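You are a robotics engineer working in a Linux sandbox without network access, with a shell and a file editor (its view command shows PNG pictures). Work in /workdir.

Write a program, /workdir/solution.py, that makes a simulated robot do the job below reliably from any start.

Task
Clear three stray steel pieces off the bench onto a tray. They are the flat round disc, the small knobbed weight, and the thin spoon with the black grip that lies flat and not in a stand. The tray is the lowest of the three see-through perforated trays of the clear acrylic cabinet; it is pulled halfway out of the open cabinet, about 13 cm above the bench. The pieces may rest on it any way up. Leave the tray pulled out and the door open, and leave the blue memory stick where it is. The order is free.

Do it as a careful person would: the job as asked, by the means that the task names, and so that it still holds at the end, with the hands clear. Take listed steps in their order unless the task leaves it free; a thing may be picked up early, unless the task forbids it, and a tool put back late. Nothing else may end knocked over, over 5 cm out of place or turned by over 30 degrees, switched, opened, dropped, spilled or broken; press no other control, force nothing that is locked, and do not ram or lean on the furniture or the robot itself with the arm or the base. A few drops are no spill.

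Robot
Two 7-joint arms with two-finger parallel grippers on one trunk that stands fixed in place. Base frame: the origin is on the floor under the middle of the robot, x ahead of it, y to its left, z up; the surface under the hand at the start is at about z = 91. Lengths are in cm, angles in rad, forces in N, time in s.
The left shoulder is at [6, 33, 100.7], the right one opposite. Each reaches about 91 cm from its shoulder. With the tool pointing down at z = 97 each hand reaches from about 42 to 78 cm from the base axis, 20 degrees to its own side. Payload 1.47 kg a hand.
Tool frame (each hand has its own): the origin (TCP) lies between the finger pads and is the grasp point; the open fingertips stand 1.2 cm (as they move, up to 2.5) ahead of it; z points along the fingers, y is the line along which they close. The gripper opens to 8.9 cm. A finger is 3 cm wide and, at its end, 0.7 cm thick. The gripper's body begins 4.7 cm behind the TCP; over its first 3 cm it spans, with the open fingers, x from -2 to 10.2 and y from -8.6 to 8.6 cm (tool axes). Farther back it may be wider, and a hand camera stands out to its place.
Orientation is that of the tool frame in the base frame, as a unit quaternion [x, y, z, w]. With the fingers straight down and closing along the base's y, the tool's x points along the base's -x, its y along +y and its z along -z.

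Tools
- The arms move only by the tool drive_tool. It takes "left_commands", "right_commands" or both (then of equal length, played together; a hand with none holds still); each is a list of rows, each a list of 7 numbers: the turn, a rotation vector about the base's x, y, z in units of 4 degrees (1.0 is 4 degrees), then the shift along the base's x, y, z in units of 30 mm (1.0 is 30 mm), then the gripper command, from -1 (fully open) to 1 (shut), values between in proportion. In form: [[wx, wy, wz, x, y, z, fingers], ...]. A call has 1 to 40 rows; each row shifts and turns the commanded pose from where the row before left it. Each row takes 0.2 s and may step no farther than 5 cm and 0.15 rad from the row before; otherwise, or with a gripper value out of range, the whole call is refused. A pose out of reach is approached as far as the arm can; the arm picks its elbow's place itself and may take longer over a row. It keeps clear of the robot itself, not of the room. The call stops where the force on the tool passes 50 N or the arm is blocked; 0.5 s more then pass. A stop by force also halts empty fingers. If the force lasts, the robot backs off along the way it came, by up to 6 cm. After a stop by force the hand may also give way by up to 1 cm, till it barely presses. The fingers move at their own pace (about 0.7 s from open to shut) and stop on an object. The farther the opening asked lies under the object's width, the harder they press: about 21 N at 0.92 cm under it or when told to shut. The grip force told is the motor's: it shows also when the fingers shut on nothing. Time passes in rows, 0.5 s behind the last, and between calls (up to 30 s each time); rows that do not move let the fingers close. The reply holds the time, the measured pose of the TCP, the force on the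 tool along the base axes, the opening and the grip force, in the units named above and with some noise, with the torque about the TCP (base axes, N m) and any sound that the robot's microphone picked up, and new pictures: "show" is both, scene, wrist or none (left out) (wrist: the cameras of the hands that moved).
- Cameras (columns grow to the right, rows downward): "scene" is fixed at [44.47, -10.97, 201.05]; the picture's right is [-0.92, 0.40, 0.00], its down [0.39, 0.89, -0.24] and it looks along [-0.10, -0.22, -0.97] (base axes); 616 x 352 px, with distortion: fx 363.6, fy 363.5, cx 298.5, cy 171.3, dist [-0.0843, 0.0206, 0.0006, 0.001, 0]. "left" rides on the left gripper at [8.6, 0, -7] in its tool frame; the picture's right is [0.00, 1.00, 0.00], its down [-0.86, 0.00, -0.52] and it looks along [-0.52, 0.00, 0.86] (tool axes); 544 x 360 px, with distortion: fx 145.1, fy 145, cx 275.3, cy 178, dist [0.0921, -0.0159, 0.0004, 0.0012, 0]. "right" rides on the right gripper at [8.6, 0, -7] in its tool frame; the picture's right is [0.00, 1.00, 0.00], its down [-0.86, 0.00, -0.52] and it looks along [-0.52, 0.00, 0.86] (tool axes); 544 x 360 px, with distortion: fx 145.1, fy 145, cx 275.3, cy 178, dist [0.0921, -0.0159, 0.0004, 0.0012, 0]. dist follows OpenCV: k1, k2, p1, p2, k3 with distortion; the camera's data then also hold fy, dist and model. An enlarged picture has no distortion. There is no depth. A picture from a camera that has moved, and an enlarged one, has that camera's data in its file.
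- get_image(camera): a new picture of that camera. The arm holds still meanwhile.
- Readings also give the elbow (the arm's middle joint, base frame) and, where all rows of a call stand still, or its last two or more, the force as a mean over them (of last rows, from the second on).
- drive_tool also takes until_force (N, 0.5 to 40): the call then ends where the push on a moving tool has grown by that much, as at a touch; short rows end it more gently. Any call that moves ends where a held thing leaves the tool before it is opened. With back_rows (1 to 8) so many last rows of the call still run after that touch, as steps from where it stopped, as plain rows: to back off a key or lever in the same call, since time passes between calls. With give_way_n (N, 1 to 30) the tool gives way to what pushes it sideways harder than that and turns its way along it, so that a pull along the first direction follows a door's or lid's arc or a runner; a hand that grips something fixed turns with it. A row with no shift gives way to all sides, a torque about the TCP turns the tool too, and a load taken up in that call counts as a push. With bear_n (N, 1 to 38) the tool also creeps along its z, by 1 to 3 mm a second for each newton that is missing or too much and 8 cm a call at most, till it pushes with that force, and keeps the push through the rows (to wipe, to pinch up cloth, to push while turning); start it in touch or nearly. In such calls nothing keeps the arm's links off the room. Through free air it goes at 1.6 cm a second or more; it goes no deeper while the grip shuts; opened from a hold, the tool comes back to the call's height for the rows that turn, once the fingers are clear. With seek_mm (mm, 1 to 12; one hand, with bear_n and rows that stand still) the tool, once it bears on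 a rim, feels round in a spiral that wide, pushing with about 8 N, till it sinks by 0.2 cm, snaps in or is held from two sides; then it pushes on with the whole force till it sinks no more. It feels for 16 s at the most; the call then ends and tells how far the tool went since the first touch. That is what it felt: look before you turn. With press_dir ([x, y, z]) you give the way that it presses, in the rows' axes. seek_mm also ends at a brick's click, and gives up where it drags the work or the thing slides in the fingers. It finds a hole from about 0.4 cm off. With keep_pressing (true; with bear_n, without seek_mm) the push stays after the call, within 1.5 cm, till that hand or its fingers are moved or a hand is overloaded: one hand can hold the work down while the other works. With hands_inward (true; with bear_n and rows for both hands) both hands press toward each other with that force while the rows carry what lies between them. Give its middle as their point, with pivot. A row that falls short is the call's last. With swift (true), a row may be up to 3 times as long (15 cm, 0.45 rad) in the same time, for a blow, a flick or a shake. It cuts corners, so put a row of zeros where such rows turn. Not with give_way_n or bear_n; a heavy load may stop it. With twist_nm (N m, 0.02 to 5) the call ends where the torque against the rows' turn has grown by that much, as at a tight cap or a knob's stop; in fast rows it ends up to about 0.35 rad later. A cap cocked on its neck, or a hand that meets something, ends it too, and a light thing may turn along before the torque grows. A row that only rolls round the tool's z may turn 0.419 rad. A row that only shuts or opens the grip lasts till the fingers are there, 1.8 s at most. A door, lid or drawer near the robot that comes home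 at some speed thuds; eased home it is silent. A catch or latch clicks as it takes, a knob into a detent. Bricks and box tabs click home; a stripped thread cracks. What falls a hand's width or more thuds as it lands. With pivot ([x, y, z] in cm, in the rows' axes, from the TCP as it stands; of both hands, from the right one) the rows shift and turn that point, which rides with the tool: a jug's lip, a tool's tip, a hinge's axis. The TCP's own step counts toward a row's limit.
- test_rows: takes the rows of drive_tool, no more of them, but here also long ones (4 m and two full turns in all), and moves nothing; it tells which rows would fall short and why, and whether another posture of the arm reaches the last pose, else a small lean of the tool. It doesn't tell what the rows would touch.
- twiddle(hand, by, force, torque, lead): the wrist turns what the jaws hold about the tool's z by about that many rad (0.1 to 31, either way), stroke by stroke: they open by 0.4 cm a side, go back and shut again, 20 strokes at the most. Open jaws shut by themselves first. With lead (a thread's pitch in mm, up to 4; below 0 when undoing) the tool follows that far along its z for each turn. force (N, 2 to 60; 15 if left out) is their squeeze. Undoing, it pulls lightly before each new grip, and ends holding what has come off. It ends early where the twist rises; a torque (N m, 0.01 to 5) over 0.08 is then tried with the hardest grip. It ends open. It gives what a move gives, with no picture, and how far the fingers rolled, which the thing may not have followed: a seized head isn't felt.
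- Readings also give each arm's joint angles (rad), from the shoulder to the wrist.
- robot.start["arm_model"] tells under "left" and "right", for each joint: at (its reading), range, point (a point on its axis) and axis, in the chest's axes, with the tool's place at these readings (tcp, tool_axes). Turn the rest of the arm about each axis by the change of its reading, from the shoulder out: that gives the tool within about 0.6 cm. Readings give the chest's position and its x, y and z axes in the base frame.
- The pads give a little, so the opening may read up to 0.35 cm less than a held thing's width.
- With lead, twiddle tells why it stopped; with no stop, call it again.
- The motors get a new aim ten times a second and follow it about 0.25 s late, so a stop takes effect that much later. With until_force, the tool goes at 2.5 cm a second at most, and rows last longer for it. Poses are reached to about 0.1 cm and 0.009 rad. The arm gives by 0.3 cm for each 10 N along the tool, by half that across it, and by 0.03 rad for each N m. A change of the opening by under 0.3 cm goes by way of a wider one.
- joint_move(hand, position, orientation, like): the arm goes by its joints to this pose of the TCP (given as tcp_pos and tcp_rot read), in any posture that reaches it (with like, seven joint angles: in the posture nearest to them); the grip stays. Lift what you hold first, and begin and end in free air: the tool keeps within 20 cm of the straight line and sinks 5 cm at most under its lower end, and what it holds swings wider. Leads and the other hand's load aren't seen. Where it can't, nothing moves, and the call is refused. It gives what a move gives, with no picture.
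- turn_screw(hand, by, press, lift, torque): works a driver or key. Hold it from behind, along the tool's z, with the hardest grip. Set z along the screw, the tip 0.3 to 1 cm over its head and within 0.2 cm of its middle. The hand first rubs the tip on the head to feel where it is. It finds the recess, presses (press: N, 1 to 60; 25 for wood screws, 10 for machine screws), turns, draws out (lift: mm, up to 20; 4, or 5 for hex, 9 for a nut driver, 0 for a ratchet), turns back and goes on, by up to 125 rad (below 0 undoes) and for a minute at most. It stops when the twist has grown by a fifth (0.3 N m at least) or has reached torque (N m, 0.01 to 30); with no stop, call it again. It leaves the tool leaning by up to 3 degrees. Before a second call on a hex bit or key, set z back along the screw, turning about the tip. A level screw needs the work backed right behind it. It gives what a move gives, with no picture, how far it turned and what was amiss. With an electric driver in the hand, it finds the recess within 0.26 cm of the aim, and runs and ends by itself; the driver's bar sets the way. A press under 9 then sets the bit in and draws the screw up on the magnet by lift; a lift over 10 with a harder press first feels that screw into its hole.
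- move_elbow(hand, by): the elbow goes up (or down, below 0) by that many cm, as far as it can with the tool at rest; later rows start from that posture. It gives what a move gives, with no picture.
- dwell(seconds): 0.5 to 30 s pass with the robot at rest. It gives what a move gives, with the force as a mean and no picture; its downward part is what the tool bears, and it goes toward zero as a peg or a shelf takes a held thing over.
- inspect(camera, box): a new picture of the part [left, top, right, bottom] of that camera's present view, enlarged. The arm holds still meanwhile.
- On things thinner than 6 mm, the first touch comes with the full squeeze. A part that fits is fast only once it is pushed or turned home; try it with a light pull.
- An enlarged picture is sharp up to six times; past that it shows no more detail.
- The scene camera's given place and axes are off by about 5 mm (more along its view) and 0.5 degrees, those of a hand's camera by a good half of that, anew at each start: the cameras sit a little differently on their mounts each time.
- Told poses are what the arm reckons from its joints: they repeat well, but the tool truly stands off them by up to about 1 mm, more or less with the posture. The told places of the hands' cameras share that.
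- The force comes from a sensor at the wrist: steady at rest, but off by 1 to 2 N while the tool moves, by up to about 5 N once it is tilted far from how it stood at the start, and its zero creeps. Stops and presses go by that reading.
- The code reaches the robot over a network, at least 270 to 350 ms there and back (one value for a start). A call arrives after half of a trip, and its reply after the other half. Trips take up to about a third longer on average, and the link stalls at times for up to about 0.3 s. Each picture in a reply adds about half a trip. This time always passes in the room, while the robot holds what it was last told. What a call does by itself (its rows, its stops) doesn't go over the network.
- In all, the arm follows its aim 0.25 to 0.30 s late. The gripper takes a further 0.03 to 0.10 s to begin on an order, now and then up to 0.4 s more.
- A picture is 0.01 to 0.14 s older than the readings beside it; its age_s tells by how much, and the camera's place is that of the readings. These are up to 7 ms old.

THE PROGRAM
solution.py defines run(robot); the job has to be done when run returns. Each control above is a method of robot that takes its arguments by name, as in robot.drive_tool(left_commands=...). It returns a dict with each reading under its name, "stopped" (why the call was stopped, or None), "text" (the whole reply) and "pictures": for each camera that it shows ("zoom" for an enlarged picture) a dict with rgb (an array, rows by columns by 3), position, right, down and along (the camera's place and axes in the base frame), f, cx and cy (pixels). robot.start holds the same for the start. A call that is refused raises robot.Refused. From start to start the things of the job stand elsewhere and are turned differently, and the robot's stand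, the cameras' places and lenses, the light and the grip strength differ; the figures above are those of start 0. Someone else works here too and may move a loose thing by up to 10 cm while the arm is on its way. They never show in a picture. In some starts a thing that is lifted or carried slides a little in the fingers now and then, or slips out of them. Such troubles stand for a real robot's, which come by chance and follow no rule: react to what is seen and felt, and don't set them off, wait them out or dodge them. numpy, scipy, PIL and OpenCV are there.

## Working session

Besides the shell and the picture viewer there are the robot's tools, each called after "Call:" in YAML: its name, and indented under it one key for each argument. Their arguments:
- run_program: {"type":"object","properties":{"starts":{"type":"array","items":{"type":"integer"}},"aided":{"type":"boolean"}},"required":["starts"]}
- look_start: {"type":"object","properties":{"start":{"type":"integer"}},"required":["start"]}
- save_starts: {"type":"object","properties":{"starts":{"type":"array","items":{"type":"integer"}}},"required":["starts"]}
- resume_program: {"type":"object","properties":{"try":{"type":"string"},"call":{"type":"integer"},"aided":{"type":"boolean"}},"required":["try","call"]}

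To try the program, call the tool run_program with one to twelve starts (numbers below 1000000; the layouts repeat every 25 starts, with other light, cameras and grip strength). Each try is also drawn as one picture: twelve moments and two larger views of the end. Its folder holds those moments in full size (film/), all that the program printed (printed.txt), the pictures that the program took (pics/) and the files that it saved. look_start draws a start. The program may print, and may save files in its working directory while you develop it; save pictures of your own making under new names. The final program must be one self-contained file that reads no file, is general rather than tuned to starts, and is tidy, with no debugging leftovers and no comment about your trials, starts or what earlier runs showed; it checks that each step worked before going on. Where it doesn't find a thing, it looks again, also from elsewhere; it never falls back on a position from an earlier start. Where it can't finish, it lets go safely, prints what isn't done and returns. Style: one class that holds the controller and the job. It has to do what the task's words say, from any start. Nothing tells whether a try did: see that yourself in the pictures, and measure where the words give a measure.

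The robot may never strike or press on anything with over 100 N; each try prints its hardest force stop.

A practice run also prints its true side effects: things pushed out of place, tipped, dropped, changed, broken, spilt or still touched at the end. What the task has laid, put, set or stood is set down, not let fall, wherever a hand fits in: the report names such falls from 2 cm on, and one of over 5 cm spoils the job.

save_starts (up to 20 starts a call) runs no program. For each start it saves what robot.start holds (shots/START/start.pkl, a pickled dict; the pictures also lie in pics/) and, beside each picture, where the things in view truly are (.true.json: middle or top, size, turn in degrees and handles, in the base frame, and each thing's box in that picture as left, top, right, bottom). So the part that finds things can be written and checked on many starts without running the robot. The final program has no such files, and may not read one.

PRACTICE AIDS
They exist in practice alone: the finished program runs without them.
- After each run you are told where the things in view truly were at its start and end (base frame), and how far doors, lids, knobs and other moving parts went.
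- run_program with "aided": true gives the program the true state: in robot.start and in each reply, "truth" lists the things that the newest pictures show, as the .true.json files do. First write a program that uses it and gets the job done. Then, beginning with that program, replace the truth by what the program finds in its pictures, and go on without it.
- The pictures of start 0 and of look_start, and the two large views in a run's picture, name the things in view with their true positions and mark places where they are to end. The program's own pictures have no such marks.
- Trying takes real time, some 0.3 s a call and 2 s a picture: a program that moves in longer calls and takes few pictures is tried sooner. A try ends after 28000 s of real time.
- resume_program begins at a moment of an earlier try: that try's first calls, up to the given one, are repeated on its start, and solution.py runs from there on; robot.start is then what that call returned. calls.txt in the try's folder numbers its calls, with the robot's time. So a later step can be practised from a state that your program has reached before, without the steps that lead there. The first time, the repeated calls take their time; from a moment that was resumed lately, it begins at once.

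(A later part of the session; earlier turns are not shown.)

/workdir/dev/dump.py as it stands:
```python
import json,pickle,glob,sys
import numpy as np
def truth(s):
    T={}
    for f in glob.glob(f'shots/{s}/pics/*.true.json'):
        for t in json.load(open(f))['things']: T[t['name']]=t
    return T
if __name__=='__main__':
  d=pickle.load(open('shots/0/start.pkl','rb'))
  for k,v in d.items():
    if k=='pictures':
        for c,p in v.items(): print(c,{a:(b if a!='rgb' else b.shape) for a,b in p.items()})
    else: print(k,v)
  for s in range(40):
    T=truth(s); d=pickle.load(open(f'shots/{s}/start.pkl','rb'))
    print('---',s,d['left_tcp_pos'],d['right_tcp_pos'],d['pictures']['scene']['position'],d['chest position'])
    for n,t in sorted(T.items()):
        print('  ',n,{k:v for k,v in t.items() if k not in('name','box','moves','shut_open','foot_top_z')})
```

```bash
cd /workdir/dev && cat p3_job.py
```

```text
class BenchClearer:
    """The controller and the job.  A step that goes wrong raises RuntimeError."""

    def __init__(self, robot):
        self.robot = robot
        self.readings = dict(robot.start)
        self.arms = {hand: arm_model(robot.start, hand) for hand in HANDS}
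        self.asked_opening = {hand: FULL_OPENING for hand in HANDS}
        self.camera_errors = {hand: camera_error(dict(robot.start["pictures"][hand]), self.pose(hand)[:3],
                                                 self.axes(hand), self.opening(hand)) for hand in HANDS}
        self.scene_error = np.zeros(3)
        self.random = np.random.default_rng(0)
        self.tray = None
        self.stick = None
        self.pieces = {}
        self.mistakes = []
        self.failures = dict.fromkeys(PIECES, 0)

    # Readings

    def call(self, control, **arguments):
        try:
            reply = getattr(self.robot, control)(**arguments)
        except self.robot.Refused as refusal:
            raise RuntimeError(f"{control} was refused: {refusal}") from refusal
        self.readings.update(reply)
        return reply

    def axes(self, hand):
        return Rotation.from_quat(self.readings[f"{hand}_tcp_rot"]).as_matrix()

    def pose(self, hand):
        return pose_of(self.readings[f"{hand}_tcp_pos"], self.axes(hand))

    def posture(self, hand):
        return np.array(self.readings[f"{hand}_joint angles"])

    def opening(self, hand):
        return float(np.clip(self.readings[f"{hand}_gripper_width"], 0, FULL_OPENING))

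    def body(self, hand):
        return whole_arm_spheres(self.arms[hand], self.posture(hand), self.opening(hand))[0]

    # What is where

    def to_tray(self, points):
        return (points - self.tray.origin) @ about_z(self.tray.yaw)

    def from_tray(self, points):
        return self.tray.origin + np.asarray(points, float) @ about_z(self.tray.yaw).T

    def within(self, points, area):
        """Whether points lie in a rectangle of the tray frame."""
        local = self.to_tray(points)[..., :2]
        return ((local > area[0][:2]) & (local < area[1][:2])).all(axis=-1)

    def is_done(self, kind):
        return kind in self.pieces and self.pieces[kind].origin[2] > TRAY_Z - 1

    def door(self, top):
        hinge, end = self.from_tray(DOOR_FOOT * LEVEL)
        yaw = np.arctan2(end[1] - hinge[1], end[0] - hinge[0])
        return box(hinge, yaw, (-2, -1, BENCH_Z), (np.linalg.norm(end - hinge) + 1.5, 3, top))

    def furniture(self):
        """Boxes round the tray, its lip and the rest."""
        return [box(self.tray.origin, self.tray.yaw, *corners) for corners in SOLIDS.values()] + [self.door(CABINET_TOP)]

    def loose_things(self, but=None):
        """Points over each piece and over the memory stick."""
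        things = [piece_points(piece) for kind, piece in self.pieces.items() if kind != but]
        return things if self.stick is None else things + [self.stick]

    def free_air_gap(self, hand, postures):
        """How far an arm is from the room, the things and the rest of the robot, for postures (n, 7)."""
        arm, other = self.arms[hand], self.body(OTHER[hand])
        bodies = whole_arm_spheres(arm, postures, self.opening(hand))
        solids = self.furniture() + [box_round(points) for points in self.loose_things()]
        return np.min([clearance(bodies, solids), lowest(bodies) - BENCH_Z,
                       separation(bodies, np.vstack([TRUNK, self.arms[OTHER[hand]].column, other[other[:, 3] > 0.7]])),
                       separation(bodies[:, UPPER_SPHERES:], arm.column)], axis=0)

    # Moves

    def drive(self, hand, poses, step=2.5, **options):
        """Move through poses in straight lines, by step cm a row.  Tells what stopped it, if anything."""
        path = [self.pose(hand)]
        path[0][3] = poses[0][3] + wrap(path[0][3] - poses[0][3])
        for pose in poses:
            way = pose - path[-1]
            count = 1 + int(max(np.linalg.norm(way[:3]), 20 * np.linalg.norm(way[3:])) / step)
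            path += list(np.linspace(path[-1], pose, count + 1)[1:])
        path = np.array(path + path[-1:])
        axes = np.concatenate([[self.axes(hand)], tool_axes(path[1:])])
        turns = Rotation.from_matrix(axes[1:] @ axes[:-1].mT).as_rotvec(degrees=True)
        fingers = np.full(len(turns), 1 - 2 * self.asked_opening[hand] / FULL_OPENING)
        rows = np.column_stack([turns / 4, np.diff(path[:, :3], axis=0) / 3, fingers])
        for part in np.array_split(rows, 1 + len(rows) // 40):
            stopped = self.call("drive_tool", **{f"{hand}_commands": part.tolist()}, **options)["stopped"]
            if stopped:
                return stopped
        if np.linalg.norm((self.pose(hand) - path[-1])[:3]) > 1.0:
            raise RuntimeError(f"the {hand} arm fell short of its aim")
        return None

    def move(self, hand, poses, step=2.5, **options):
        """Drive where nothing should be in the way."""
        stopped = self.drive(hand, poses, step, **options)
        if stopped:
            raise RuntimeError(stopped)

    def set_fingers(self, hand, *openings):
        if openings != (self.asked_opening[hand],):
            self.asked_opening[hand] = openings[-1]
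            rows = [[0.0] * 6 + [1 - 2 * float(opening) / FULL_OPENING] for opening in openings]
            self.call("drive_tool", **{f"{hand}_commands": rows})

    def tucked_postures(self, hand):
        """Postures with the hand drawn in, all round the shoulder."""
        arm = self.arms[hand]
        poses = np.array([(*(arm.shoulder + 23 * bearing(azimuth) + rise * UP), azimuth + turn, 0.0)
                          for azimuth in np.radians(np.arange(-120, 121, 15))
                          for rise in (10, 26) for turn in (-1.3, 0.0, 1.3)])
        postures, room = plain_postures(arm, poses)
        return postures[(room > 0.1) & (self.free_air_gap(hand, postures) > 3)]

    def route(self, hand, goal):
        """Postures that lead to the goal through free air, by straight lines of the joints."""
        arm, ends = self.arms[hand], np.array([self.posture(hand), goal])
        now = forward(arm, ends)
        raised = inverse(arm, ends, shifted(pose_of(now.tcp, now.tool), 14, 4) * (1, 1, 1, 1, 0.6), 8)[0]
        swung = [raised + swing * np.eye(7)[0] for swing in (-0.5, -0.25, 0, 0.25, 0.5)]
        stops = np.vstack([*swung, self.tucked_postures(hand)])
        for count in (30, 100, 200):
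            stops = np.vstack([stops, self.random.normal(np.linspace(*ends, count), 0.5)])
            stops = stops[(joint_room(arm, stops) > 0.1) & (self.free_air_gap(hand, stops) > 3)]
            way = self.shortest_way(hand, np.vstack([ends, stops]))
            if way is not None:
                return way
        raise RuntimeError(f"no free way for the {hand} arm")

    def shortest_way(self, hand, stops):
        """A short and roomy way from the first posture to the second by any of the others, or None."""
        least = min(2.0, self.free_air_gap(hand, stops[:2]).min() - 0.3)
        lengths = cdist(stops * JOINT_LEVERS, stops * JOINT_LEVERS) + 5
        costs, unchecked = 1.5 * lengths, set(combinations(range(len(stops)), 2))
        for _ in range(400):
            total, previous = dijkstra(costs, indices=1, return_predecessors=True)
            if np.isinf(total[0]):
                break
            order = [0]
            while order[-1] != 1:
                order.append(previous[order[-1]])
            legs = unchecked & {tuple(sorted(leg)) for leg in zip(order, order[1:])}
            if not legs:
                return stops[order]
            unchecked -= legs
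            for a, b in legs:
                gaps = self.free_air_gap(hand, np.linspace(stops[a], stops[b], 2 + int(lengths[a, b] / 3)))
                costs[a, b] = costs[b, a] = lengths[a, b] * (1 + 6 * shortfall(gaps, least, 8).mean())
        return None

    def travel(self, hand, goal):
        """Bring the empty hand's arm into a posture."""
        stops = self.route(hand, goal)
        for start, end in zip(stops, stops[1:]):
            for posture in np.linspace(start, end, 2 + int(np.abs(end - start).max() / 0.9))[1:]:
                there = forward(self.arms[hand], posture)
                stopped = self.call("joint_move", hand=hand, position=there.tcp[0].tolist(), like=posture.tolist(),
                                    orientation=Rotation.from_matrix(there.tool[0]).as_quat().tolist())["stopped"]
                if stopped or np.abs(self.posture(hand) - posture).max() > 0.4:
                    raise RuntimeError(stopped or f"the {hand} arm took another posture")

    def park(self, hand, busy=()):
        """Tuck an arm away from the scene camera's view, and from postures that the other arm will take."""
        postures = np.vstack([self.posture(hand), self.tucked_postures(hand)])
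        bodies = whole_arm_spheres(self.arms[hand], postures)
        bench = self.from_tray(list(product(range(-28, 21, 8), range(-16, 57, 8), [BENCH_Z])))
        sights = np.linspace(bench, self.robot.start["pictures"]["scene"]["position"], 12)[:8].reshape(-1, 3)
        costs = (3 * shortfall(separation(bodies, as_spheres(sights, 0.0)), -10, 12)
                 + 20 * shortfall(self.free_air_gap(hand, postures), -10, 9)
                 + 0.5 * shortfall(np.abs(bodies[..., 1]).min(axis=1), 0, 20)
                 + 0.03 * np.linalg.norm(postures - postures[0], axis=1) + 0.03 * (np.arange(len(postures)) > 0))
        for posture in busy:
            costs += 10 * shortfall(separation(bodies, whole_arm_spheres(self.arms[OTHER[hand]], posture)[0]), -15, 15)
        if costs.argmin() > 0:
            self.travel(hand, postures[costs.argmin()])

    def park_both(self):
        for hand in sorted(HANDS, key=lambda hand: -self.to_tray(self.pose(hand)[:3])[0]):
            self.park(hand)

    def reach(self, hand, postures, opening):
        """Bring an arm into the first of the postures that it will work in, with the other arm out of the way."""
        self.park(OTHER[hand], postures)
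        self.set_fingers(hand, opening)
        self.travel(hand, postures[0])

    # Looking

    def picture(self, camera):
        picture = dict(self.call("get_image", camera=camera)["pictures"][camera])
        error = self.axes(camera) @ self.camera_errors[camera] if camera in HANDS else self.scene_error
        picture["position"] = picture["position"] + error
        return picture

    def look(self, camera, centre, span, cuts):
        """A top view round a centre from cuts by cuts enlarged pictures, with the robot masked out."""
        whole = self.picture(camera)
        eye = whole["position"]
        centre = eye + (centre - eye) * (BENCH_Z - eye[2]) / (centre[2] - eye[2])
        size = np.array(whole["rgb"].shape[1::-1])
        ticks = np.linspace(-span, span, 5)
        pixels = np.clip(project(whole, centre * LEVEL + list(product(ticks, ticks, [BENCH_Z]))), 0, size)
        low, extent = pixels.min(axis=0), np.ptp(pixels, axis=0) / cuts
        tiles = []
        for cut in product(range(cuts), repeat=2):
            frame = np.clip([low + extent * cut - 8, low + extent * np.add(cut, 1) + 8], 0, size)
            reply = self.call("inspect", camera=camera, box=frame.astype(int).ravel().tolist())
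            tiles.append(reply["pictures"]["zoom"])
        view = top_view(whole, tiles, centre, span)
        robot = np.vstack([TRUNK, *map(self.body, HANDS), *(arm.column for arm in self.arms.values())])
        view["clear"] &= ~covered_by(view, robot + (0, 0, 0, 0.4))
        return view

    def look_from_above(self):
        return self.look("scene", self.from_tray((-3, 22, BENCH_Z)), 56, 3)

    def look_from_hand(self, lookout):
        """Hold a hand camera over a point of the tray frame, looking down."""
        aim = self.from_tray((*lookout, TRAY_Z + 12))
        options = []
        for hand, arm in self.arms.items():
            spots = aim + np.outer((0, 4, 8, 12), unit(arm.shoulder - aim))
            poses = np.array([(*spot, self.tray.yaw + turn, np.radians(33)) for spot in spots for turn in HEADINGS])
            postures, room = plain_postures(arm, poses)
            costs = (shortfall(room, 0.0, 0.1) + self.arm_cost(hand, postures, poses[:, None])
                     + shortfall(clearance(whole_arm_spheres(arm, postures), self.furniture()), 3.5, 8)
                     + 0.5 * np.abs(poses[:, 3] - self.tray.yaw) + 0.04 * np.linalg.norm(poses[:, :3] - aim, axis=1))
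            options.append((costs.min(), hand, postures[costs.argmin()]))
        cost, hand, posture = min(options, key=lambda option: option[0])
        if np.isinf(cost):
            return None
        self.reach(hand, [posture], FULL_OPENING)
        return self.look(hand, self.from_tray((lookout[0] + 6, lookout[1], BENCH_Z)), 34, 2)

    def locate_tray(self):
        """Find the tray roughly, by the scene camera."""
        scene = self.robot.start["pictures"]["scene"]
        centre = on_level(scene, (scene["cx"], scene["cy"]), BENCH_Z)
        tray = find_tray(self.look("scene", centre, 90, 3))
        if tray.score < 0.3:
            self.draw_hands_in()
            raise RuntimeError("the tray isn't in sight")
        self.tray = tray

    def draw_hands_in(self):
        """Clear the view without knowing the room: each hand goes toward its own shoulder."""
        for hand, arm in self.arms.items():
            pose = self.pose(hand)
            outward = (pose[:3] - arm.shoulder) * LEVEL
            pose[:3] -= unit(outward) * np.clip(np.linalg.norm(outward) - 25, 0, 10)
            self.move(hand, [pose], until_force=10)

    def refine_tray(self, scene_view, close_view):
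        """Fix the tray's place by a hand camera, and learn from it how far the scene camera is off."""
        close = fit_outline(close_view, tray_outline, self.tray.origin, self.tray.yaw, 2.5, 0.02)
        far = fit_outline(scene_view, tray_outline, self.tray.origin, self.tray.yaw, 0.8, 0.02)
        if close.score < 0.2:
            self.tray = None
            raise RuntimeError("the hand camera doesn't see the tray where it seemed to be")
        self.tray = close
        if far.score > 0.2:
            error = close.origin - far.origin
            self.scene_error = self.scene_error + error
            scene_view.update(position=scene_view["position"] + error, ground=scene_view["ground"] + error)

    def search_area(self, view, level):
        """The pixels of a top view in which something could lie on the bench, or on the tray."""
        if level == TRAY_Z:
            points = on_level(view, project(view, view["ground"]), TRAY_Z + 1)
            return view["clear"] & self.within(points, SOLIDS["tray"])
        area = view["clear"] & self.within(view["ground"], SEARCH_AREA)
        for name in ("cabinet below the tray", "cabinet right side", "balance"):
            area &= ~self.within(view["ground"], SOLIDS[name])
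        bright = blur(grey(view), 3) > 0.6 * np.percentile(grey(view)[view["clear"]], 75)
        return area & (blur(np.float32(bright | ~view["clear"]), 2 * TOP_VIEW_SCALE) > 0.35)

    def sightings(self, view, kind, level):
        """What looks like a piece of that kind in a view, but for known things; the clearest first."""
        known = as_spheres(np.vstack([np.empty((0, 3)), *self.loose_things(but=kind)]), 1.0)
        found = find_pieces(view, kind, level, self.search_area(view, level) & ~covered_by(view, known))
        return sorted(found, key=lambda piece: -piece.score)

    def bears_out(self, view, piece):
        """Whether a view from elsewhere shows a piece in the same place, or can't see that place."""
        if sample(np.float32(view["clear"]), project(view, piece_points(piece))).mean() < 0.8:
            return True
        return fit_piece(view, piece.kind, piece.rest, piece.origin, piece.yaw, 0.7, 0.03).score > LEAST_SCORE

    def identify(self, scene_view, tray_view, *more_views):
        """Work out from top views where the memory stick and the pieces are."""
        views = (scene_view, tray_view, *more_views)
        sticks = (find_stick(view, self.search_area(view, BENCH_Z)) for view in views)
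        self.stick = next((stick for stick in sticks if stick is not None), self.stick)
        self.pieces = {}
        for kind in PIECES:
            found = [piece for view in views[1:] for piece in self.sightings(view, kind, TRAY_Z)
                     if piece.score > SURE_SCORE and self.bears_out(scene_view, piece)]
            found = found or [piece for view in views for piece in self.sightings(view, kind, BENCH_Z)]
            for piece, mistake in product(found, self.mistakes):
                if mistake.kind == kind and np.linalg.norm(mistake.origin - piece.origin) < 1.5:
                    piece.score *= 0.75
            best = max(found, key=lambda piece: piece.score, default=None)
            if best is not None and best.score > LEAST_SCORE:
                self.pieces[kind] = best

    def survey(self):
        """Look over the tray and the bench; from further places too while a piece isn't clearly seen."""
        if self.tray is None:
            self.locate_tray()
        tray_view = self.look_from_hand(LOOKOUTS[0])
        if tray_view is None:
            raise RuntimeError("the tray is out of reach")
        self.park_both()
        views = [self.look_from_above(), tray_view]
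        self.refine_tray(*views)
        self.identify(*views)
        for lookout in LOOKOUTS[1:]:
            if sum(piece.score > SURE_SCORE for piece in self.pieces.values()) == len(PIECES):
                break
            if view := self.look_from_hand(lookout):
                views.append(view)
                self.identify(*views)

    def look_closely(self, hand, piece):
        """Find a piece again by the camera of a hand that stands before it."""
        level = TRAY_Z if self.is_done(piece.kind) else BENCH_Z
        view = self.look(hand, box_round(piece_points(piece))[:3], 20 if level == TRAY_Z else 14, 1)
        found = self.sightings(view, piece.kind, level)
        if not found or found[0].score < SURE_SCORE:
            self.mistakes.append(piece)
            raise RuntimeError(f"the {piece.kind} isn't where it should be")
        return found[0]

    # Planning

    def hand_cost(self, piece, spheres, paths):
        """How near spheres that ride on the tool come to things along paths (n, steps, 5)."""
        things = [box_round(points) for points in self.loose_things(but=piece.kind)]
        tray, lip, *others = self.furniture()
        spheres = moved(spheres, paths[..., :3], tool_axes(paths)).reshape(len(paths), -1, 4)
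        return (2 * shortfall(clearance(spheres, [tray, lip]), 0.25, 2.5)
                + 2 * shortfall(clearance(spheres, others), 0.6, 3.0)
                + 2 * shortfall(clearance(spheres, things), 0.1, 2.0))

    def arm_cost(self, hand, postures, paths):
        """How near an arm comes to its limits and to things as it follows paths (n, steps, 5)."""
        arm, costs = self.arms[hand], np.zeros(len(paths))
        solids = self.furniture()[:-1] + [box_round(points) for points in self.loose_things()]
        for poses in np.swapaxes(paths, 0, 1):
            postures, miss = inverse(arm, postures, poses, 4)
            links = arm_spheres(arm, postures)
            tool = moved(hand_spheres(FULL_OPENING), poses[:, :3], tool_axes(poses))
            own_gap = np.minimum(separation(links, TRUNK), separation(np.hstack([links[:, UPPER_SPHERES:], tool]), arm.column))
            costs = np.maximum(costs, shortfall(np.where(miss < 0.2, joint_room(arm, postures), -1), 0.08, 0.5)
                               + 2 * shortfall(clearance(links, solids), 1.0, 6.0)
                               + 3 * shortfall(clearance(links, [self.door(200)]), 1.5, 13.0)
                               + shortfall(lowest(links) - BENCH_Z, 0.5, 3.0)
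                               + 2 * shortfall(own_gap, 1.5, 8.0))
        return costs

    def grasps(self, piece, ready):
        """For each hand and tilt the best ways to take a piece; a hand that is ready should stay."""
        poses, width = grasp_poses(piece), grip_width(piece)
        paths = np.stack([shifted(poses, LIFT, back) for back in np.linspace(APPROACH, 0, 5)] + [poses], 1)
        palms = moved(hand_spheres(width)[FINGER_SPHERES + 4:], poses[:, :3], tool_axes(poses))
        hand_costs = (self.hand_cost(piece, hand_spheres(width + FINGER_ROOM), paths)
                      + shortfall(separation(palms, as_spheres(piece_points(piece), 0.3)), 0.2, 1.0)
                      + np.where(poses[:, 4] > 0, 0.7, 1.5) * poses[:, 4] ** 2)
        if not ready:
            hand_costs += 0.3 * self.failures[piece.kind] * self.random.random(len(poses))
        for hand, arm in self.arms.items():
            postures, room = plain_postures(arm, paths[:, 0])
            costs = (hand_costs + shortfall(room, 0.0, 0.1) + self.arm_cost(hand, postures, paths[:, ::5])
                     + 0.05 * np.abs(postures[:, 6]))
            if ready:
                costs += np.minimum(2 * np.abs(postures - self.posture(hand)).max(axis=1) + (hand != ready), 1)
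            for tilt in TILTS:
                ranked = np.argsort(costs)
                for index in ranked[(poses[ranked, 4] == tilt) & np.isfinite(costs[ranked])][:2]:
                    yield Record(hand=hand, posture=postures[index], grasp=poses[index], cost=costs[index])

    def drops(self, piece, grasp):
        """Poses for setting down on the tray a piece taken at that grasp, and their costs."""
        poses = np.array([(*spot, self.tray.yaw + turn, grasp[4])
                          for spot in self.from_tray(TRAY_SPOTS) for turn in HEADINGS])
        turns = tool_axes(poses) @ tool_axes(grasp).T
        points = (piece_points(piece) - piece.origin) @ turns.mT + poses[:, None, :3]
        poses[:, :3] += turns @ (grasp[:3] - piece.origin)
        inside = self.within(points, FREE_TRAY_AREA).all(axis=1)
        poses, points = poses[inside], points[inside]
        depth, across, _ = np.moveaxis(self.to_tray(points), -1, 0)
        things = [box_round(thing) for thing in self.loose_things(but=piece.kind)]
        hands = moved(hand_spheres(grip_width(piece) + FINGER_ROOM), poses[:, :3], tool_axes(poses))
        return poses, (shortfall(clearance(hands, self.furniture()[3:]), 1.0, 3.5)
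                       + 2 * shortfall(clearance(hands, things), 0.6, 2.0)
                       + shortfall(clearance(as_spheres(points, 0.0), things), 1.0, 3.0)
                       + 0.3 * shortfall(depth.min(axis=1), 2, 5.5)
                       + 0.25 * np.abs(across - LANES[piece.kind]).mean(axis=1))

    def add_way(self, piece, plan):
        """Complete a plan that has a grasp with the best place on the tray and the way there."""
        arm = self.arms[plan.hand]
        poses, costs = self.drops(piece, plan.grasp)
        near = np.argsort(costs)[:300]
        poses, costs = poses[near], costs[near]
        ends, room = plain_postures(arm, poses)
        turn = arm.sense * (ends - plan.posture) @ (1, 0, 0, 0, 0, 0, -1)
        poses[:, 3] = plan.grasp[3] + turn + wrap(poses[:, 3] - plan.grasp[3] - turn)
        costs += 0.1 * np.abs(poses[:, 3] - plan.grasp[3])
        best = np.argsort(costs + shortfall(room, 0.0, 0.1) + self.arm_cost(plan.hand, ends, poses[:, None]))[:10]
        ways = np.array([carrying_way(plan.grasp, drop) for drop in poses[best]])
        paths = np.hstack([np.linspace(ways[:, k], ways[:, k + 1], count, axis=1) for k, count in enumerate((3, 9, 12))])
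        ending = np.stack([poses[best], shifted(poses[best], LIFT, APPROACH)], 1)
        carried = as_spheres((piece_points(piece) - plan.grasp[:3]) @ tool_axes(plan.grasp), 0.0)
        costs = (costs[best] + 0.5 * self.hand_cost(piece, np.vstack([hand_spheres(grip_width(piece)), carried]), paths)
                 + self.arm_cost(plan.hand, np.tile(plan.posture, (len(best), 1)), np.hstack([paths, ending])))
        choice = costs.argmin()
        plan.way, plan.drop, plan.last_posture = ways[choice], poses[best[choice]], ends[best[choice]]
        plan.cost += costs[choice]

    def plan(self, piece, ready=None):
        """The best way to bring a piece onto the tray; its cost is endless if there is none."""
        best = Record(cost=np.inf)
        for plan in sorted(self.grasps(piece, ready), key=lambda plan: plan.cost):
            if plan.cost + 0.5 < best.cost:
                self.add_way(piece, plan)
                best = min(best, plan, key=lambda plan: plan.cost)
        return best

    # The job

    def holds(self, hand, piece):
        return self.asked_opening[hand] == 0 and abs(self.opening(hand) - grip_width(piece)) < 0.9

    def withdraw(self, hand):
        """Draw a hand back along its fingers as far as that makes room."""
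        poses = np.array([shifted(self.pose(hand), LIFT, back) for back in np.linspace(0, APPROACH, 7)])
        postures, miss = inverse(self.arms[hand], np.tile(self.posture(hand), (len(poses), 1)), poses, 6)
        gaps = np.where(miss < 0.2, self.free_air_gap(hand, postures), -np.inf)
        if gaps[0] < 5:
            self.move(hand, [poses[0], poses[gaps.argmax()]], 0.5, until_force=8)

    def set_down(self, hand, piece, pose):
        """Lower a held piece toward a pose till it is felt to rest, and let go."""
        heights = [np.inf]
        while True:
            stopped = self.drive(hand, [shifted(pose, -1.0)], 0.2, until_force=1.5 + len(heights))
            heights.append(self.pose(hand)[2] - pose[2])
            if not stopped or heights[-1] < 0.4 or heights[-2] - heights[-1] < 0.3 or not self.holds(hand, piece):
                break
        self.set_fingers(hand, grip_width(piece) + 0.5, grip_width(piece) + FINGER_ROOM)

    def approach(self, kind, plan):
        """Bring a hand before a piece, and follow it till the hand's camera bears the plan out."""
        for _ in range(4):
            hand = plan.hand
            self.reach(hand, np.linspace(plan.posture, plan.last_posture, 4), grip_width(self.pieces[kind]) + FINGER_ROOM)
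            self.pieces[kind] = self.look_closely(hand, self.pieces[kind])
            plan = self.plan(self.pieces[kind], hand)
            if np.isinf(plan.cost):
                break
            if plan.hand == hand and np.abs(plan.posture - self.posture(hand)).max() < 0.15:
                return plan
        raise RuntimeError(f"no way to take the {kind}")

    def pick_up(self, piece, plan):
        width = grip_width(piece)
        self.set_fingers(plan.hand, width + FINGER_ROOM)
        self.move(plan.hand, [plan.way[1], plan.way[0]], 0.5, until_force=5)
        self.move(plan.hand, [plan.grasp], 0.2, until_force=5)
        self.set_fingers(plan.hand, width + 0.8, width - 0.3, 0.0)
        if not self.holds(plan.hand, piece):
            self.set_fingers(plan.hand, width + FINGER_ROOM)
            raise RuntimeError(f"the fingers missed the {piece.kind}")

    def carry(self, piece, plan):
        """Bring a held piece above its place; if the way is barred, put it back."""
        for leg, pose in enumerate(plan.way):
            try:
                self.move(plan.hand, [pose], **(dict(step=0.5, until_force=8) if leg < 2 else dict(step=2.0)))
            except RuntimeError:
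                if self.holds(plan.hand, piece):
                    self.drive(plan.hand, plan.way[:max(leg, 1)][::-1], 0.5, until_force=8)
                    self.set_down(plan.hand, piece, plan.grasp)
                raise
            if not self.holds(plan.hand, piece):
                raise RuntimeError(f"the {piece.kind} slipped out")

    def put_on_tray(self, kind, plan):
        plan = self.approach(kind, plan)
        piece = self.pieces[kind]
        try:
            self.pick_up(piece, plan)
            self.carry(piece, plan)
            self.set_down(plan.hand, piece, plan.drop)
            turn = plan.drop[3] - plan.grasp[3]
            piece.origin, piece.yaw = plan.drop[:3] + about_z(turn) @ (piece.origin - plan.grasp[:3]), piece.yaw + turn
        finally:
            self.withdraw(plan.hand)
        self.pieces[kind] = self.look_closely(plan.hand, piece)

    def clear_bench(self):
        """Move the pieces that were seen on the bench, the easiest first."""
        while plans := {kind: self.plan(piece) for kind, piece in self.pieces.items() if not self.is_done(kind)}:
            kind = min(plans, key=lambda kind: plans[kind].cost)
            try:
                if np.isinf(plans[kind].cost):
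                    raise RuntimeError(f"no way to take the {kind}")
                self.put_on_tray(kind, plans[kind])
            except RuntimeError:
                self.failures[kind] += 1
                raise

    def run(self):
        """Look and clear in turn, until a fresh look shows all pieces on the tray."""
        for rounds_left in range(ROUNDS, -1, -1):
            try:
                self.survey()
                if all(map(self.is_done, PIECES)) or not rounds_left:
                    self.park_both()
                    break
                self.clear_bench()
            except RuntimeError as trouble:
                print(f"Looking again: {trouble}")
        left = [kind for kind in PIECES if not self.is_done(kind)]
        print(f"Not done: not seen on the tray: {', '.join(left)}." if left else "All three pieces are on the tray.")


def run(robot):
    BenchClearer(robot).run()
```

```bash
cd /workdir/dev && cat p9_dev.py build.sh ed.py lg.sh plan1.py plan2.py views.py ev.py ev2.py; nproc; ls /workdir/runs
```

```text
# ---- development logging (not part of the final program) ----
import pickle, time, traceback
np.set_printoptions(precision=2, suppress=True, linewidth=200)
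_NAMES = {"spoon": "powder spoon", "disc": "steel sample disc", "weight": "steel check weight"}


class Logged(BenchClearer):
    def __init__(self, robot):
        self.file, self.n, self.truth, self.nv = open("log.txt", "w"), 0, {}, 0
        super().__init__(robot)
        self.note(robot.start)
        self.log("cam", self.camera_errors)

    def log(self, *a):
        print(*a, file=self.file, flush=True)

    def note(self, r):
        T = r.get("truth") or []
        for t in (T.get("things", []) if isinstance(T, dict) else T):
            old = self.truth.get(t["name"])
            if old and "centre" in t and np.linalg.norm(np.subtract(old["centre"], t["centre"])) > 0.25:
                self.log("      ~", t["name"], old["centre"], "->", t["centre"], t.get("tilt"), t.get("yaw"))
            self.truth[t["name"]] = t

    def call(self, control, **a):
        self.n += 1
        r = super().call(control, **a)
        h = a.get("hand") or ("left" if "left_commands" in a else "right" if "right_commands" in a else None)
        if h:
            self.log("    #%d" % self.n, "t%.1f" % r["t"], control[:5], h[0], len(a.get(h + "_commands", [])), a.get("until_force", ""), self.pose(h), "F", r[h + "_ft_force"],
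                     "w", r[h + "_gripper_width"], "dq%.2f" % np.abs(self.posture(h) - a["like"]).max() if "like" in a else "", (r["stopped"] or "")[:110],
                     [(k, v) for k, v in r.items() if "sound" in k or "heard" in k] or "")
            with open("texts.txt", "a") as f:
                print(self.n, r["text"], file=f)
        self.note(r)
        return r

    def show(self, p):
        t = self.truth.get(_NAMES[p.kind])
        c = box_round(piece_points(p))[:3]
        return "%s %s %s y%d s%.2f err%s" % (p.kind, p.rest, self.to_tray(p.origin).round(1), np.degrees(wrap(p.yaw - self.tray.yaw)), p.score, (c - t["centre"]).round(1) if t else "?")

    def look(self, camera, centre, span, cuts):
        v = super().look(camera, centre, span, cuts)
        self.nv += 1
        d = {k: v[k] for k in ("position", "right", "down", "along", "f", "cx", "cy")}
        d.update(png=cv2.imencode(".png", np.dstack([v["rgb"].clip(0, 255).round(), 255 * v["clear"]]).astype(np.uint8))[1], truth=dict(self.truth), tray=self.tray, camera=camera, cuts=cuts)
        pickle.dump(d, open("view%02d.pkl" % self.nv, "wb"))
        self.log("  view", self.nv, camera, cuts)
        return v

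    def locate_tray(self):
        super().locate_tray()
        self.log("tray", self.tray)

    def refine_tray(self, a, b):
        super().refine_tray(a, b)
        t = self.truth.get("lower acrylic shelf")
        self.log("refined", "%.2f" % self.tray.score, self.scene_error, "shelf", self.to_tray(np.array(t["top"])) if t else "", "%.1f" % np.degrees(self.tray.yaw))

    def identify(self, *views):
        t = time.process_time()
        super().identify(*views)
        self.log("identify %.0fs" % (time.process_time() - t), " | ".join(map(self.show, self.pieces.values())), "stick", None if self.stick is None else self.to_tray(self.stick.mean(0))[:2])

    def look_closely(self, hand, piece):
        p = super().look_closely(hand, piece)
        self.log("close", self.show(p))
        return p

    def pick_up(self, piece, plan):
        self.log("pick", piece.kind, plan.hand, "cost %.1f" % plan.cost, "h%d>%d t%d" % tuple(np.degrees([wrap(plan.grasp[3] - self.tray.yaw), wrap(plan.drop[3] - self.tray.yaw), plan.grasp[4]]).round()), plan.grasp[:3], plan.drop[:3])
        return super().pick_up(piece, plan)

    def survey(self):
        try:
            return super().survey()
        except RuntimeError as e:
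            self.log("TROUBLE survey", e)
            raise

    def clear_bench(self):
        try:
            return super().clear_bench()
        except RuntimeError as e:
            self.log("TROUBLE", e)
            raise


def run(robot):
    t = time.time()
    job = Logged(robot)
    job.run()
    job.log("end real %.0f cpu %.0f sim %.0f" % (time.time() - t, time.process_time(), job.readings["t"]))
#!/bin/bash
cd /workdir
cat dev/p1_head.py dev/p2_arm.py dev/p3_job.py > dev/sol.py
if [ "$1" = dev ]; then cat dev/sol.py dev/p9_dev.py > solution.py; elif [ "$1" = final ]; then cp dev/sol.py solution.py; fi
def edit(path,*pairs):
    s=open(path).read()
    for a,b in zip(pairs[::2],pairs[1::2]):
        if isinstance(a,tuple):
            i=s.index(a[0]);j=s.index(a[1],i) if a[1] else len(s);s=s[:i]+b+s[j:]
        else:
            assert a in s,('missing',a);s=s.replace(a,b)
    open(path,'w').write(s)
P1,P2,P3,P9=['/workdir/dev/'+n for n in('p1_head.py','p2_arm.py','p3_job.py','p9_dev.py')]
#!/bin/bash
# short log of runs
for d in "$@"; do echo "== $d"; grep -v "^    #" $d/log.txt | grep -v "~\|^cam\|^tray" | sed 's/  */ /g; s/ 91\. \]/]/g; s/\[ /[/g; s/ \]/]/g; s/ flat//g; s/ upright//g; s/ y4 / /g; s/ y4[89] / /g; s/ -\?0\.\]/]/g; s/ stick.*//; s/^\(pick.*t-\?[0-9]*\) \[.*/\1/' | awk '/^ view/{printf "v%s ", $2; next}{print}'; done
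from common import *
from sol import *
import time
np.set_printoptions(precision=1,suppress=True,linewidth=170)
def make(s):
    d=pickle.load(open(f'shots/{s}/start.pkl','rb'))
    B=BenchClearer(Record(start=d));c,u,v=true_frame(s);T=truth(s)
    B.tray=Record(origin=c+17.2*u,yaw=np.arctan2(-u[1],-u[0]))
    B.stick=B.from_tray(np.array(list(product((-.1,2.1),np.linspace(26.5,34.5,5),(91,92.2)))))
    P=lambda k,r,o,y=0:Record(kind=k,rest=r,origin=np.array([*o[:2],91.]),yaw=y)
    B.pieces=dict(spoon=P('spoon','flat',B.from_tray((-12.4,-1.7,0)),B.tray.yaw+np.radians(95)),disc=P('disc','flat',T['steel sample disc']['centre']),weight=P('weight','upright',T['steel check weight']['centre']))
    return B
def settle(B,p,pl):
    drop=shifted(pl.way[-1],-HOVER);turn=drop[3]-pl.grasp[3]
    p.origin=drop[:3]+about_z(turn)@(p.origin-pl.grasp[:3]);p.yaw+=turn
if __name__=='__main__':
  for s in map(int,sys.argv[1:] or range(25)):
    B=make(s);t=time.time();print(s,end=' ')
    while plans:={k:B.plan(p) for k,p in B.pieces.items() if not B.is_done(k)}:
        k=min(plans,key=lambda k:plans[k].cost);p=B.pieces[k];pl=plans[k]
        if np.isinf(pl.cost): print('|',list(plans),'NONE',end=' ');break
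        settle(B,p,pl)
        print('|',k[0],pl.hand[0],'%.1f h%d>%d t%d'%(pl.cost,np.degrees(wrap(pl.grasp[3]-B.tray.yaw)),np.degrees(wrap(pl.way[-1][3]-B.tray.yaw)),round(np.degrees(pl.grasp[4]))),B.to_tray(p.origin)[:2],end=' ')
    print('%.1fs'%(time.time()-t))
from plan1 import *
class Fake:
    Refused=KeyError
    def __init__(s,B): s.B=B;s.start=B.robot.start;s.n=0;s.gap=99
    def joint_move(s,hand,position,like,orientation):
        s.n+=1;s.gap=min(s.gap,s.B.free_air_gap(hand,np.linspace(s.B.posture(hand),like,12)).min())
        return {'stopped':None,hand+'_tcp_pos':position,hand+'_tcp_rot':orientation,hand+'_joint angles':like}
    def drive_tool(s,**k):
        h='left' if 'left_commands' in k else 'right'
        return {h+'_gripper_width':s.B.asked_opening[h]}
def put(B,h,q):
    f=forward(B.arms[h],q);B.readings.update({h+'_tcp_pos':f.tcp[0],h+'_tcp_rot':Rotation.from_matrix(f.tool[0]).as_quat(),h+'_joint angles':q})
if __name__=='__main__':
  for s in map(int,sys.argv[1:]):
    B=make(s);F=B.robot=Fake(B);B.look=lambda h,*a:h;t=time.time()
    def rep(x): print(x,'n%d g%.0f'%(F.n,F.gap),end=' | ');F.n=0;F.gap=99
    print(s,[round(B.free_air_gap(h,B.posture(h))[0]) for h in HANDS],end=' ')
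    try:
        rep(B.look_from_hand(LOOKOUTS[0]));B.park_both();rep([int(np.degrees(B.posture(h)[0]*B.arms[h].sense)) for h in HANDS])
        for k in PIECES:
            p=B.pieces[k];pl=B.plan(p)
            if np.isinf(pl.cost): print(k,'NONE',end=' ');continue
            B.reach(pl.hand,np.linspace(pl.posture,pl.last_posture,4),6.);rep(k[0]+pl.hand[0]+'%.1f'%pl.cost);settle(B,p,pl);q=pl.posture[None]
            W=np.vstack([pl.way,pl.drop,shifted(pl.drop,LIFT,APPROACH)])
            for a,b in zip(W,W[1:]):
                for x in np.linspace(a,b,10): q,_=inverse(B.arms[pl.hand],q,x[None],3)
            put(B,pl.hand,q[0])
        rep(B.look_from_hand(LOOKOUTS[0]));B.park_both();rep('')
    except RuntimeError as e: print('ERR',e,end='')
    print('%.0fs'%(time.time()-t))
from common import *
from sol import *
NAMES={"spoon": "powder spoon", "disc": "steel sample disc", "weight": "steel check weight"}
np.set_printoptions(precision=2,suppress=True,linewidth=170)
def load(f):
    v=pickle.load(open(f,'rb'));im=cv2.imdecode(v.pop('png'),-1)
    v['rgb']=im[...,:3].astype(np.float32);v['clear']=im[...,3]>0;t=np.arange(len(im))
    v['ground']=on_level(v,np.stack(np.meshgrid(t,t),-1),BENCH_Z);return v
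def crop(v,P,half,k,outlines=()):
    c=project(v,np.array(P,float));M=np.array([[k,0,k*(half-c[0])],[0,k,k*(half-c[1])]])
    im=cv2.warpAffine(v['rgb'].astype(np.float32),M,(int(2*half*k),)*2,flags=cv2.INTER_CUBIC).clip(0,255).astype(np.uint8)
    for o,col in zip(outlines,((255,0,0),(0,160,0),(0,0,255))):
        for q in (project(v,o[:,0])-c+half)*k: cv2.circle(im,tuple(q.round().astype(int).tolist()),1,col,-1)
    return im
"""offline detector evaluation -> /tmp/ev*.pkl"""
from views import *
from plan1 import make
def relevel(v,centre,span):
    w=top_view(v,[v],centre,span);w['clear']&=sample(np.float32(v['clear']),project(v,w['ground']))>.9;return w
def cases():
    for s,d in tilesets():
        B=make(s);sc=dict(d['start']['pictures']['scene']);v=top_view(sc,d['tiles'],B.from_tray((-3,22,91)),56)
        v['clear']&=~covered_by(v,np.vstack([TRUNK,*map(B.body,HANDS),*(a.column for a in B.arms.values())])+(0,0,0,.4))
        yield 'T%d'%s,B,v,truth(s)
    for f in sorted(glob.glob('runs/01[01]*/view*.pkl')):
        v=load(f)
        if v['tray'] is None: continue
        s=int(f.split('start')[1].split('/')[0]);B=make(s);name='%s_%d_%s%s%d'%(f[5:8],s,f[-6:-4],v['camera'][0],v['cuts'])
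        v['level']=91.;yield name,B,v,v['truth']
        if v['position'][2]>112: yield name+'T',B,relevel(v,B.from_tray((8,0,TRAY_Z)),24),v['truth']
out=[]
for i,(name,B,v,T) in enumerate(cases()):
    if i%2!=int(sys.argv[1]) or not v['clear'].any(): continue
    area=v['clear']&B.within(v['ground'],SOLIDS['tray']) if v['level']>100 else B.search_area(v,BENCH_Z)
    for k in PIECES:
        c=np.array(T[NAMES[k]]['centre']);px=project(v,c[None]);seen=abs(c[2]-v['level'])<4 and sample(np.float32(area),px)[0]>.5
        for p in find_pieces(v,k,area) or [None]:
            r=dict(name=name,kind=k,seen=seen,true=False,p=p)
            if p:
                m=box_round(piece_points(p))[:3];r['true']=np.linalg.norm(m-c)<2.5;r['at']=B.to_tray(m)
                r['twin']=np.linalg.norm(project(v,m)-px)<25
                r['other']=min(np.linalg.norm(project(v,m)-project(v,np.array(q)))-d for q,d in [(T[NAMES[j]]['centre'],65 if j=='spoon' else 35) for j in PIECES if j!=k]+[(B.stick.mean(0),50)])<0
                r['im']=crop(v,m,45,1)
            out.append(r)
pickle.dump(out,open('/tmp/ev%s.pkl'%sys.argv[1],'wb'))
from views import *
R=pickle.load(open('/tmp/ev0.pkl','rb'))+pickle.load(open('/tmp/ev1.pkl','rb'));ims=[]
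for k in PIECES:
    K=[r for r in R if r['kind']==k];T=[r for r in K if r['true']];Fa=[r for r in K if r['p'] and not(r['true'] or r['twin'] or r['other'])]
    print(k,'missed',{r['name'] for r in K if r['seen']}-{r['name'] for r in T})
    for n,L in(('true',T),('false',Fa),('twin',[r for r in K if r['p'] and r['twin'] and not r['true']])):
        if L: print(' ',n,len(L),'score',np.percentile([r['p'].score for r in L],[0,5,25,50,75,95,100]),'cue',np.percentile([r['p'].cue for r in L],[0,5,25,50,75,95,100]),'odd rest',sum(r['p'].rest in('lying','on edge') for r in L))
    if k=='weight':
      key=lambda r:r['p'].score*min(1.5,r['p'].cue)
      for r in sorted(T,key=key)[:20]+sorted(Fa,key=key)[::-1][:30]:
        im=cv2.resize(r['im'],(140,140));cv2.putText(im,'%s %.2f c%.1f'%(r['p'].rest[0],r['p'].score,r['p'].cue),(2,12),0,.45,(255,0,0));cv2.putText(im,r['name'],(2,136),0,.4,(0,0,255));ims.append(im)
mont(ims,'/tmp/a.png',10)
2
003_start1
004_start0
004_start1
004_start10
004_start11
004_start2
004_start3
004_start4
004_start5
004_start6
004_start7
004_start8
004_start9
005_start13
005_start14
005_start15
005_start16
005_start17
005_start18
005_start19
005_start20
005_start21
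005_start22
005_start24
005_start31
006_start6
007_start6
008_start6
009_start6
010_start6
011_start0
011_start1
011_start15
011_start17
011_start21
011_start9
```

```bash
cd /workdir; cat dev/common.py dev/mont.py; ls dev; ls runs/011_start21 runs/011_start21/film
```

```text
import sys,pickle,glob,json,os
import numpy as np, cv2
sys.path.insert(0,'/workdir/dev'); os.chdir('/workdir')
from dump import truth
from mont import mont
def true_frame(s):
    sh=truth(s%25)['lower acrylic shelf']; yaw=np.radians(sh['yaw']-90)
    u=np.array([np.cos(yaw),np.sin(yaw),0]); v=np.array([u[1],-u[0],0])
    return np.array([*sh['top'][:2],0]),u,v
def proj(p,P):
    d=np.asarray(P,float)-p['position']; z=d@np.array(p['along']); x=d@np.array(p['right'])/z; y=d@np.array(p['down'])/z
    if 'dist' in p:
        k1,k2,p1,p2,k3=p['dist']; r=x*x+y*y; g=1+r*(k1+r*(k2+r*k3))
        x,y=x*g+2*p1*x*y+p2*(r+2*x*x),y*g+p1*(r+2*y*y)+2*p2*x*y
    return np.stack([p['cx']+p['f']*x,p['cy']+p.get('fy',p['f'])*y],-1)
def loadpic(f):
    p={k:(np.array(v) if isinstance(v,list) else v) for k,v in json.load(open(f[:-4]+'.json')).items()}
    p['rgb']=cv2.imread(f)[:,:,::-1].copy(); return p
def tilesets():
    for f in sorted(glob.glob('runs/00[45]_start*/tiles.pkl'),key=lambda f:int(f.split('start')[1].split('/')[0])):
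        yield int(f.split('start')[1].split('/')[0]),pickle.load(open(f,'rb'))
def ortho(tiles,P):
    out=np.zeros(P.shape,np.uint8)
    for t in tiles:
        q=proj(t,P).astype(np.float32); h,w=t['rgb'].shape[:2]
        m=(q[...,0]>0)&(q[...,0]<w-1)&(q[...,1]>0)&(q[...,1]<h-1)
        out[m]=cv2.remap(t['rgb'],q,None,cv2.INTER_LINEAR)[m]
    return out
import sys
from PIL import Image, ImageDraw
def mont(files,out,cols=3,scale=1,label=True):
    ims=[Image.open(f).convert('RGB') if isinstance(f,str) else Image.fromarray(f).convert('RGB') for f in files]
    ims=[i.resize((int(i.width*scale),int(i.height*scale)),Image.LANCZOS) for i in ims]
    w=max(i.width for i in ims);h=max(i.height for i in ims)
    W=Image.new('RGB',(w*cols,h*((len(ims)+cols-1)//cols)))
    for k,i in enumerate(ims):
        if label and isinstance(files[k],str): ImageDraw.Draw(i).text((2,2),files[k].replace('runs/','').replace('pics/',''),fill=(255,0,0))
        W.paste(i,(w*(k%cols),h*(k//cols)))
    W.save(out)
if __name__=='__main__':
    mont(sys.argv[4:],sys.argv[1],int(sys.argv[2]),float(sys.argv[3]))
a1.py
a2.py
build.sh
common.py
dump.py
dump2.py
ed.py
ev.py
ev2.py
ik1.py
lg.sh
mont.py
o1.py
o2.py
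o3.py
o4.py
o5.py
old_p1.py
p1_head.py
p2_arm.py
p3_job.py
p9_dev.py
plan1.py
plan2.py
sol.py
tmp_sol.py
v1.py
v2.py
views.py
runs/011_start21:
calls.txt
film
film.png
log.txt
pics
printed.txt
solution.py
texts.txt
view01.pkl
view02.pkl
view03.pkl
view04.pkl
view05.pkl
view06.pkl
view07.pkl
view08.pkl
view09.pkl
view10.pkl
view11.pkl
view12.pkl
view13.pkl
view14.pkl

runs/011_start21/film:
00_0s.png
01_12s.png
02_25s.png
03_53s.png
04_76s.png
05_91s.png
06_125s.png
07_147s.png
08_189s.png
09_210s.png
10_243s.png
11_256s.png
```

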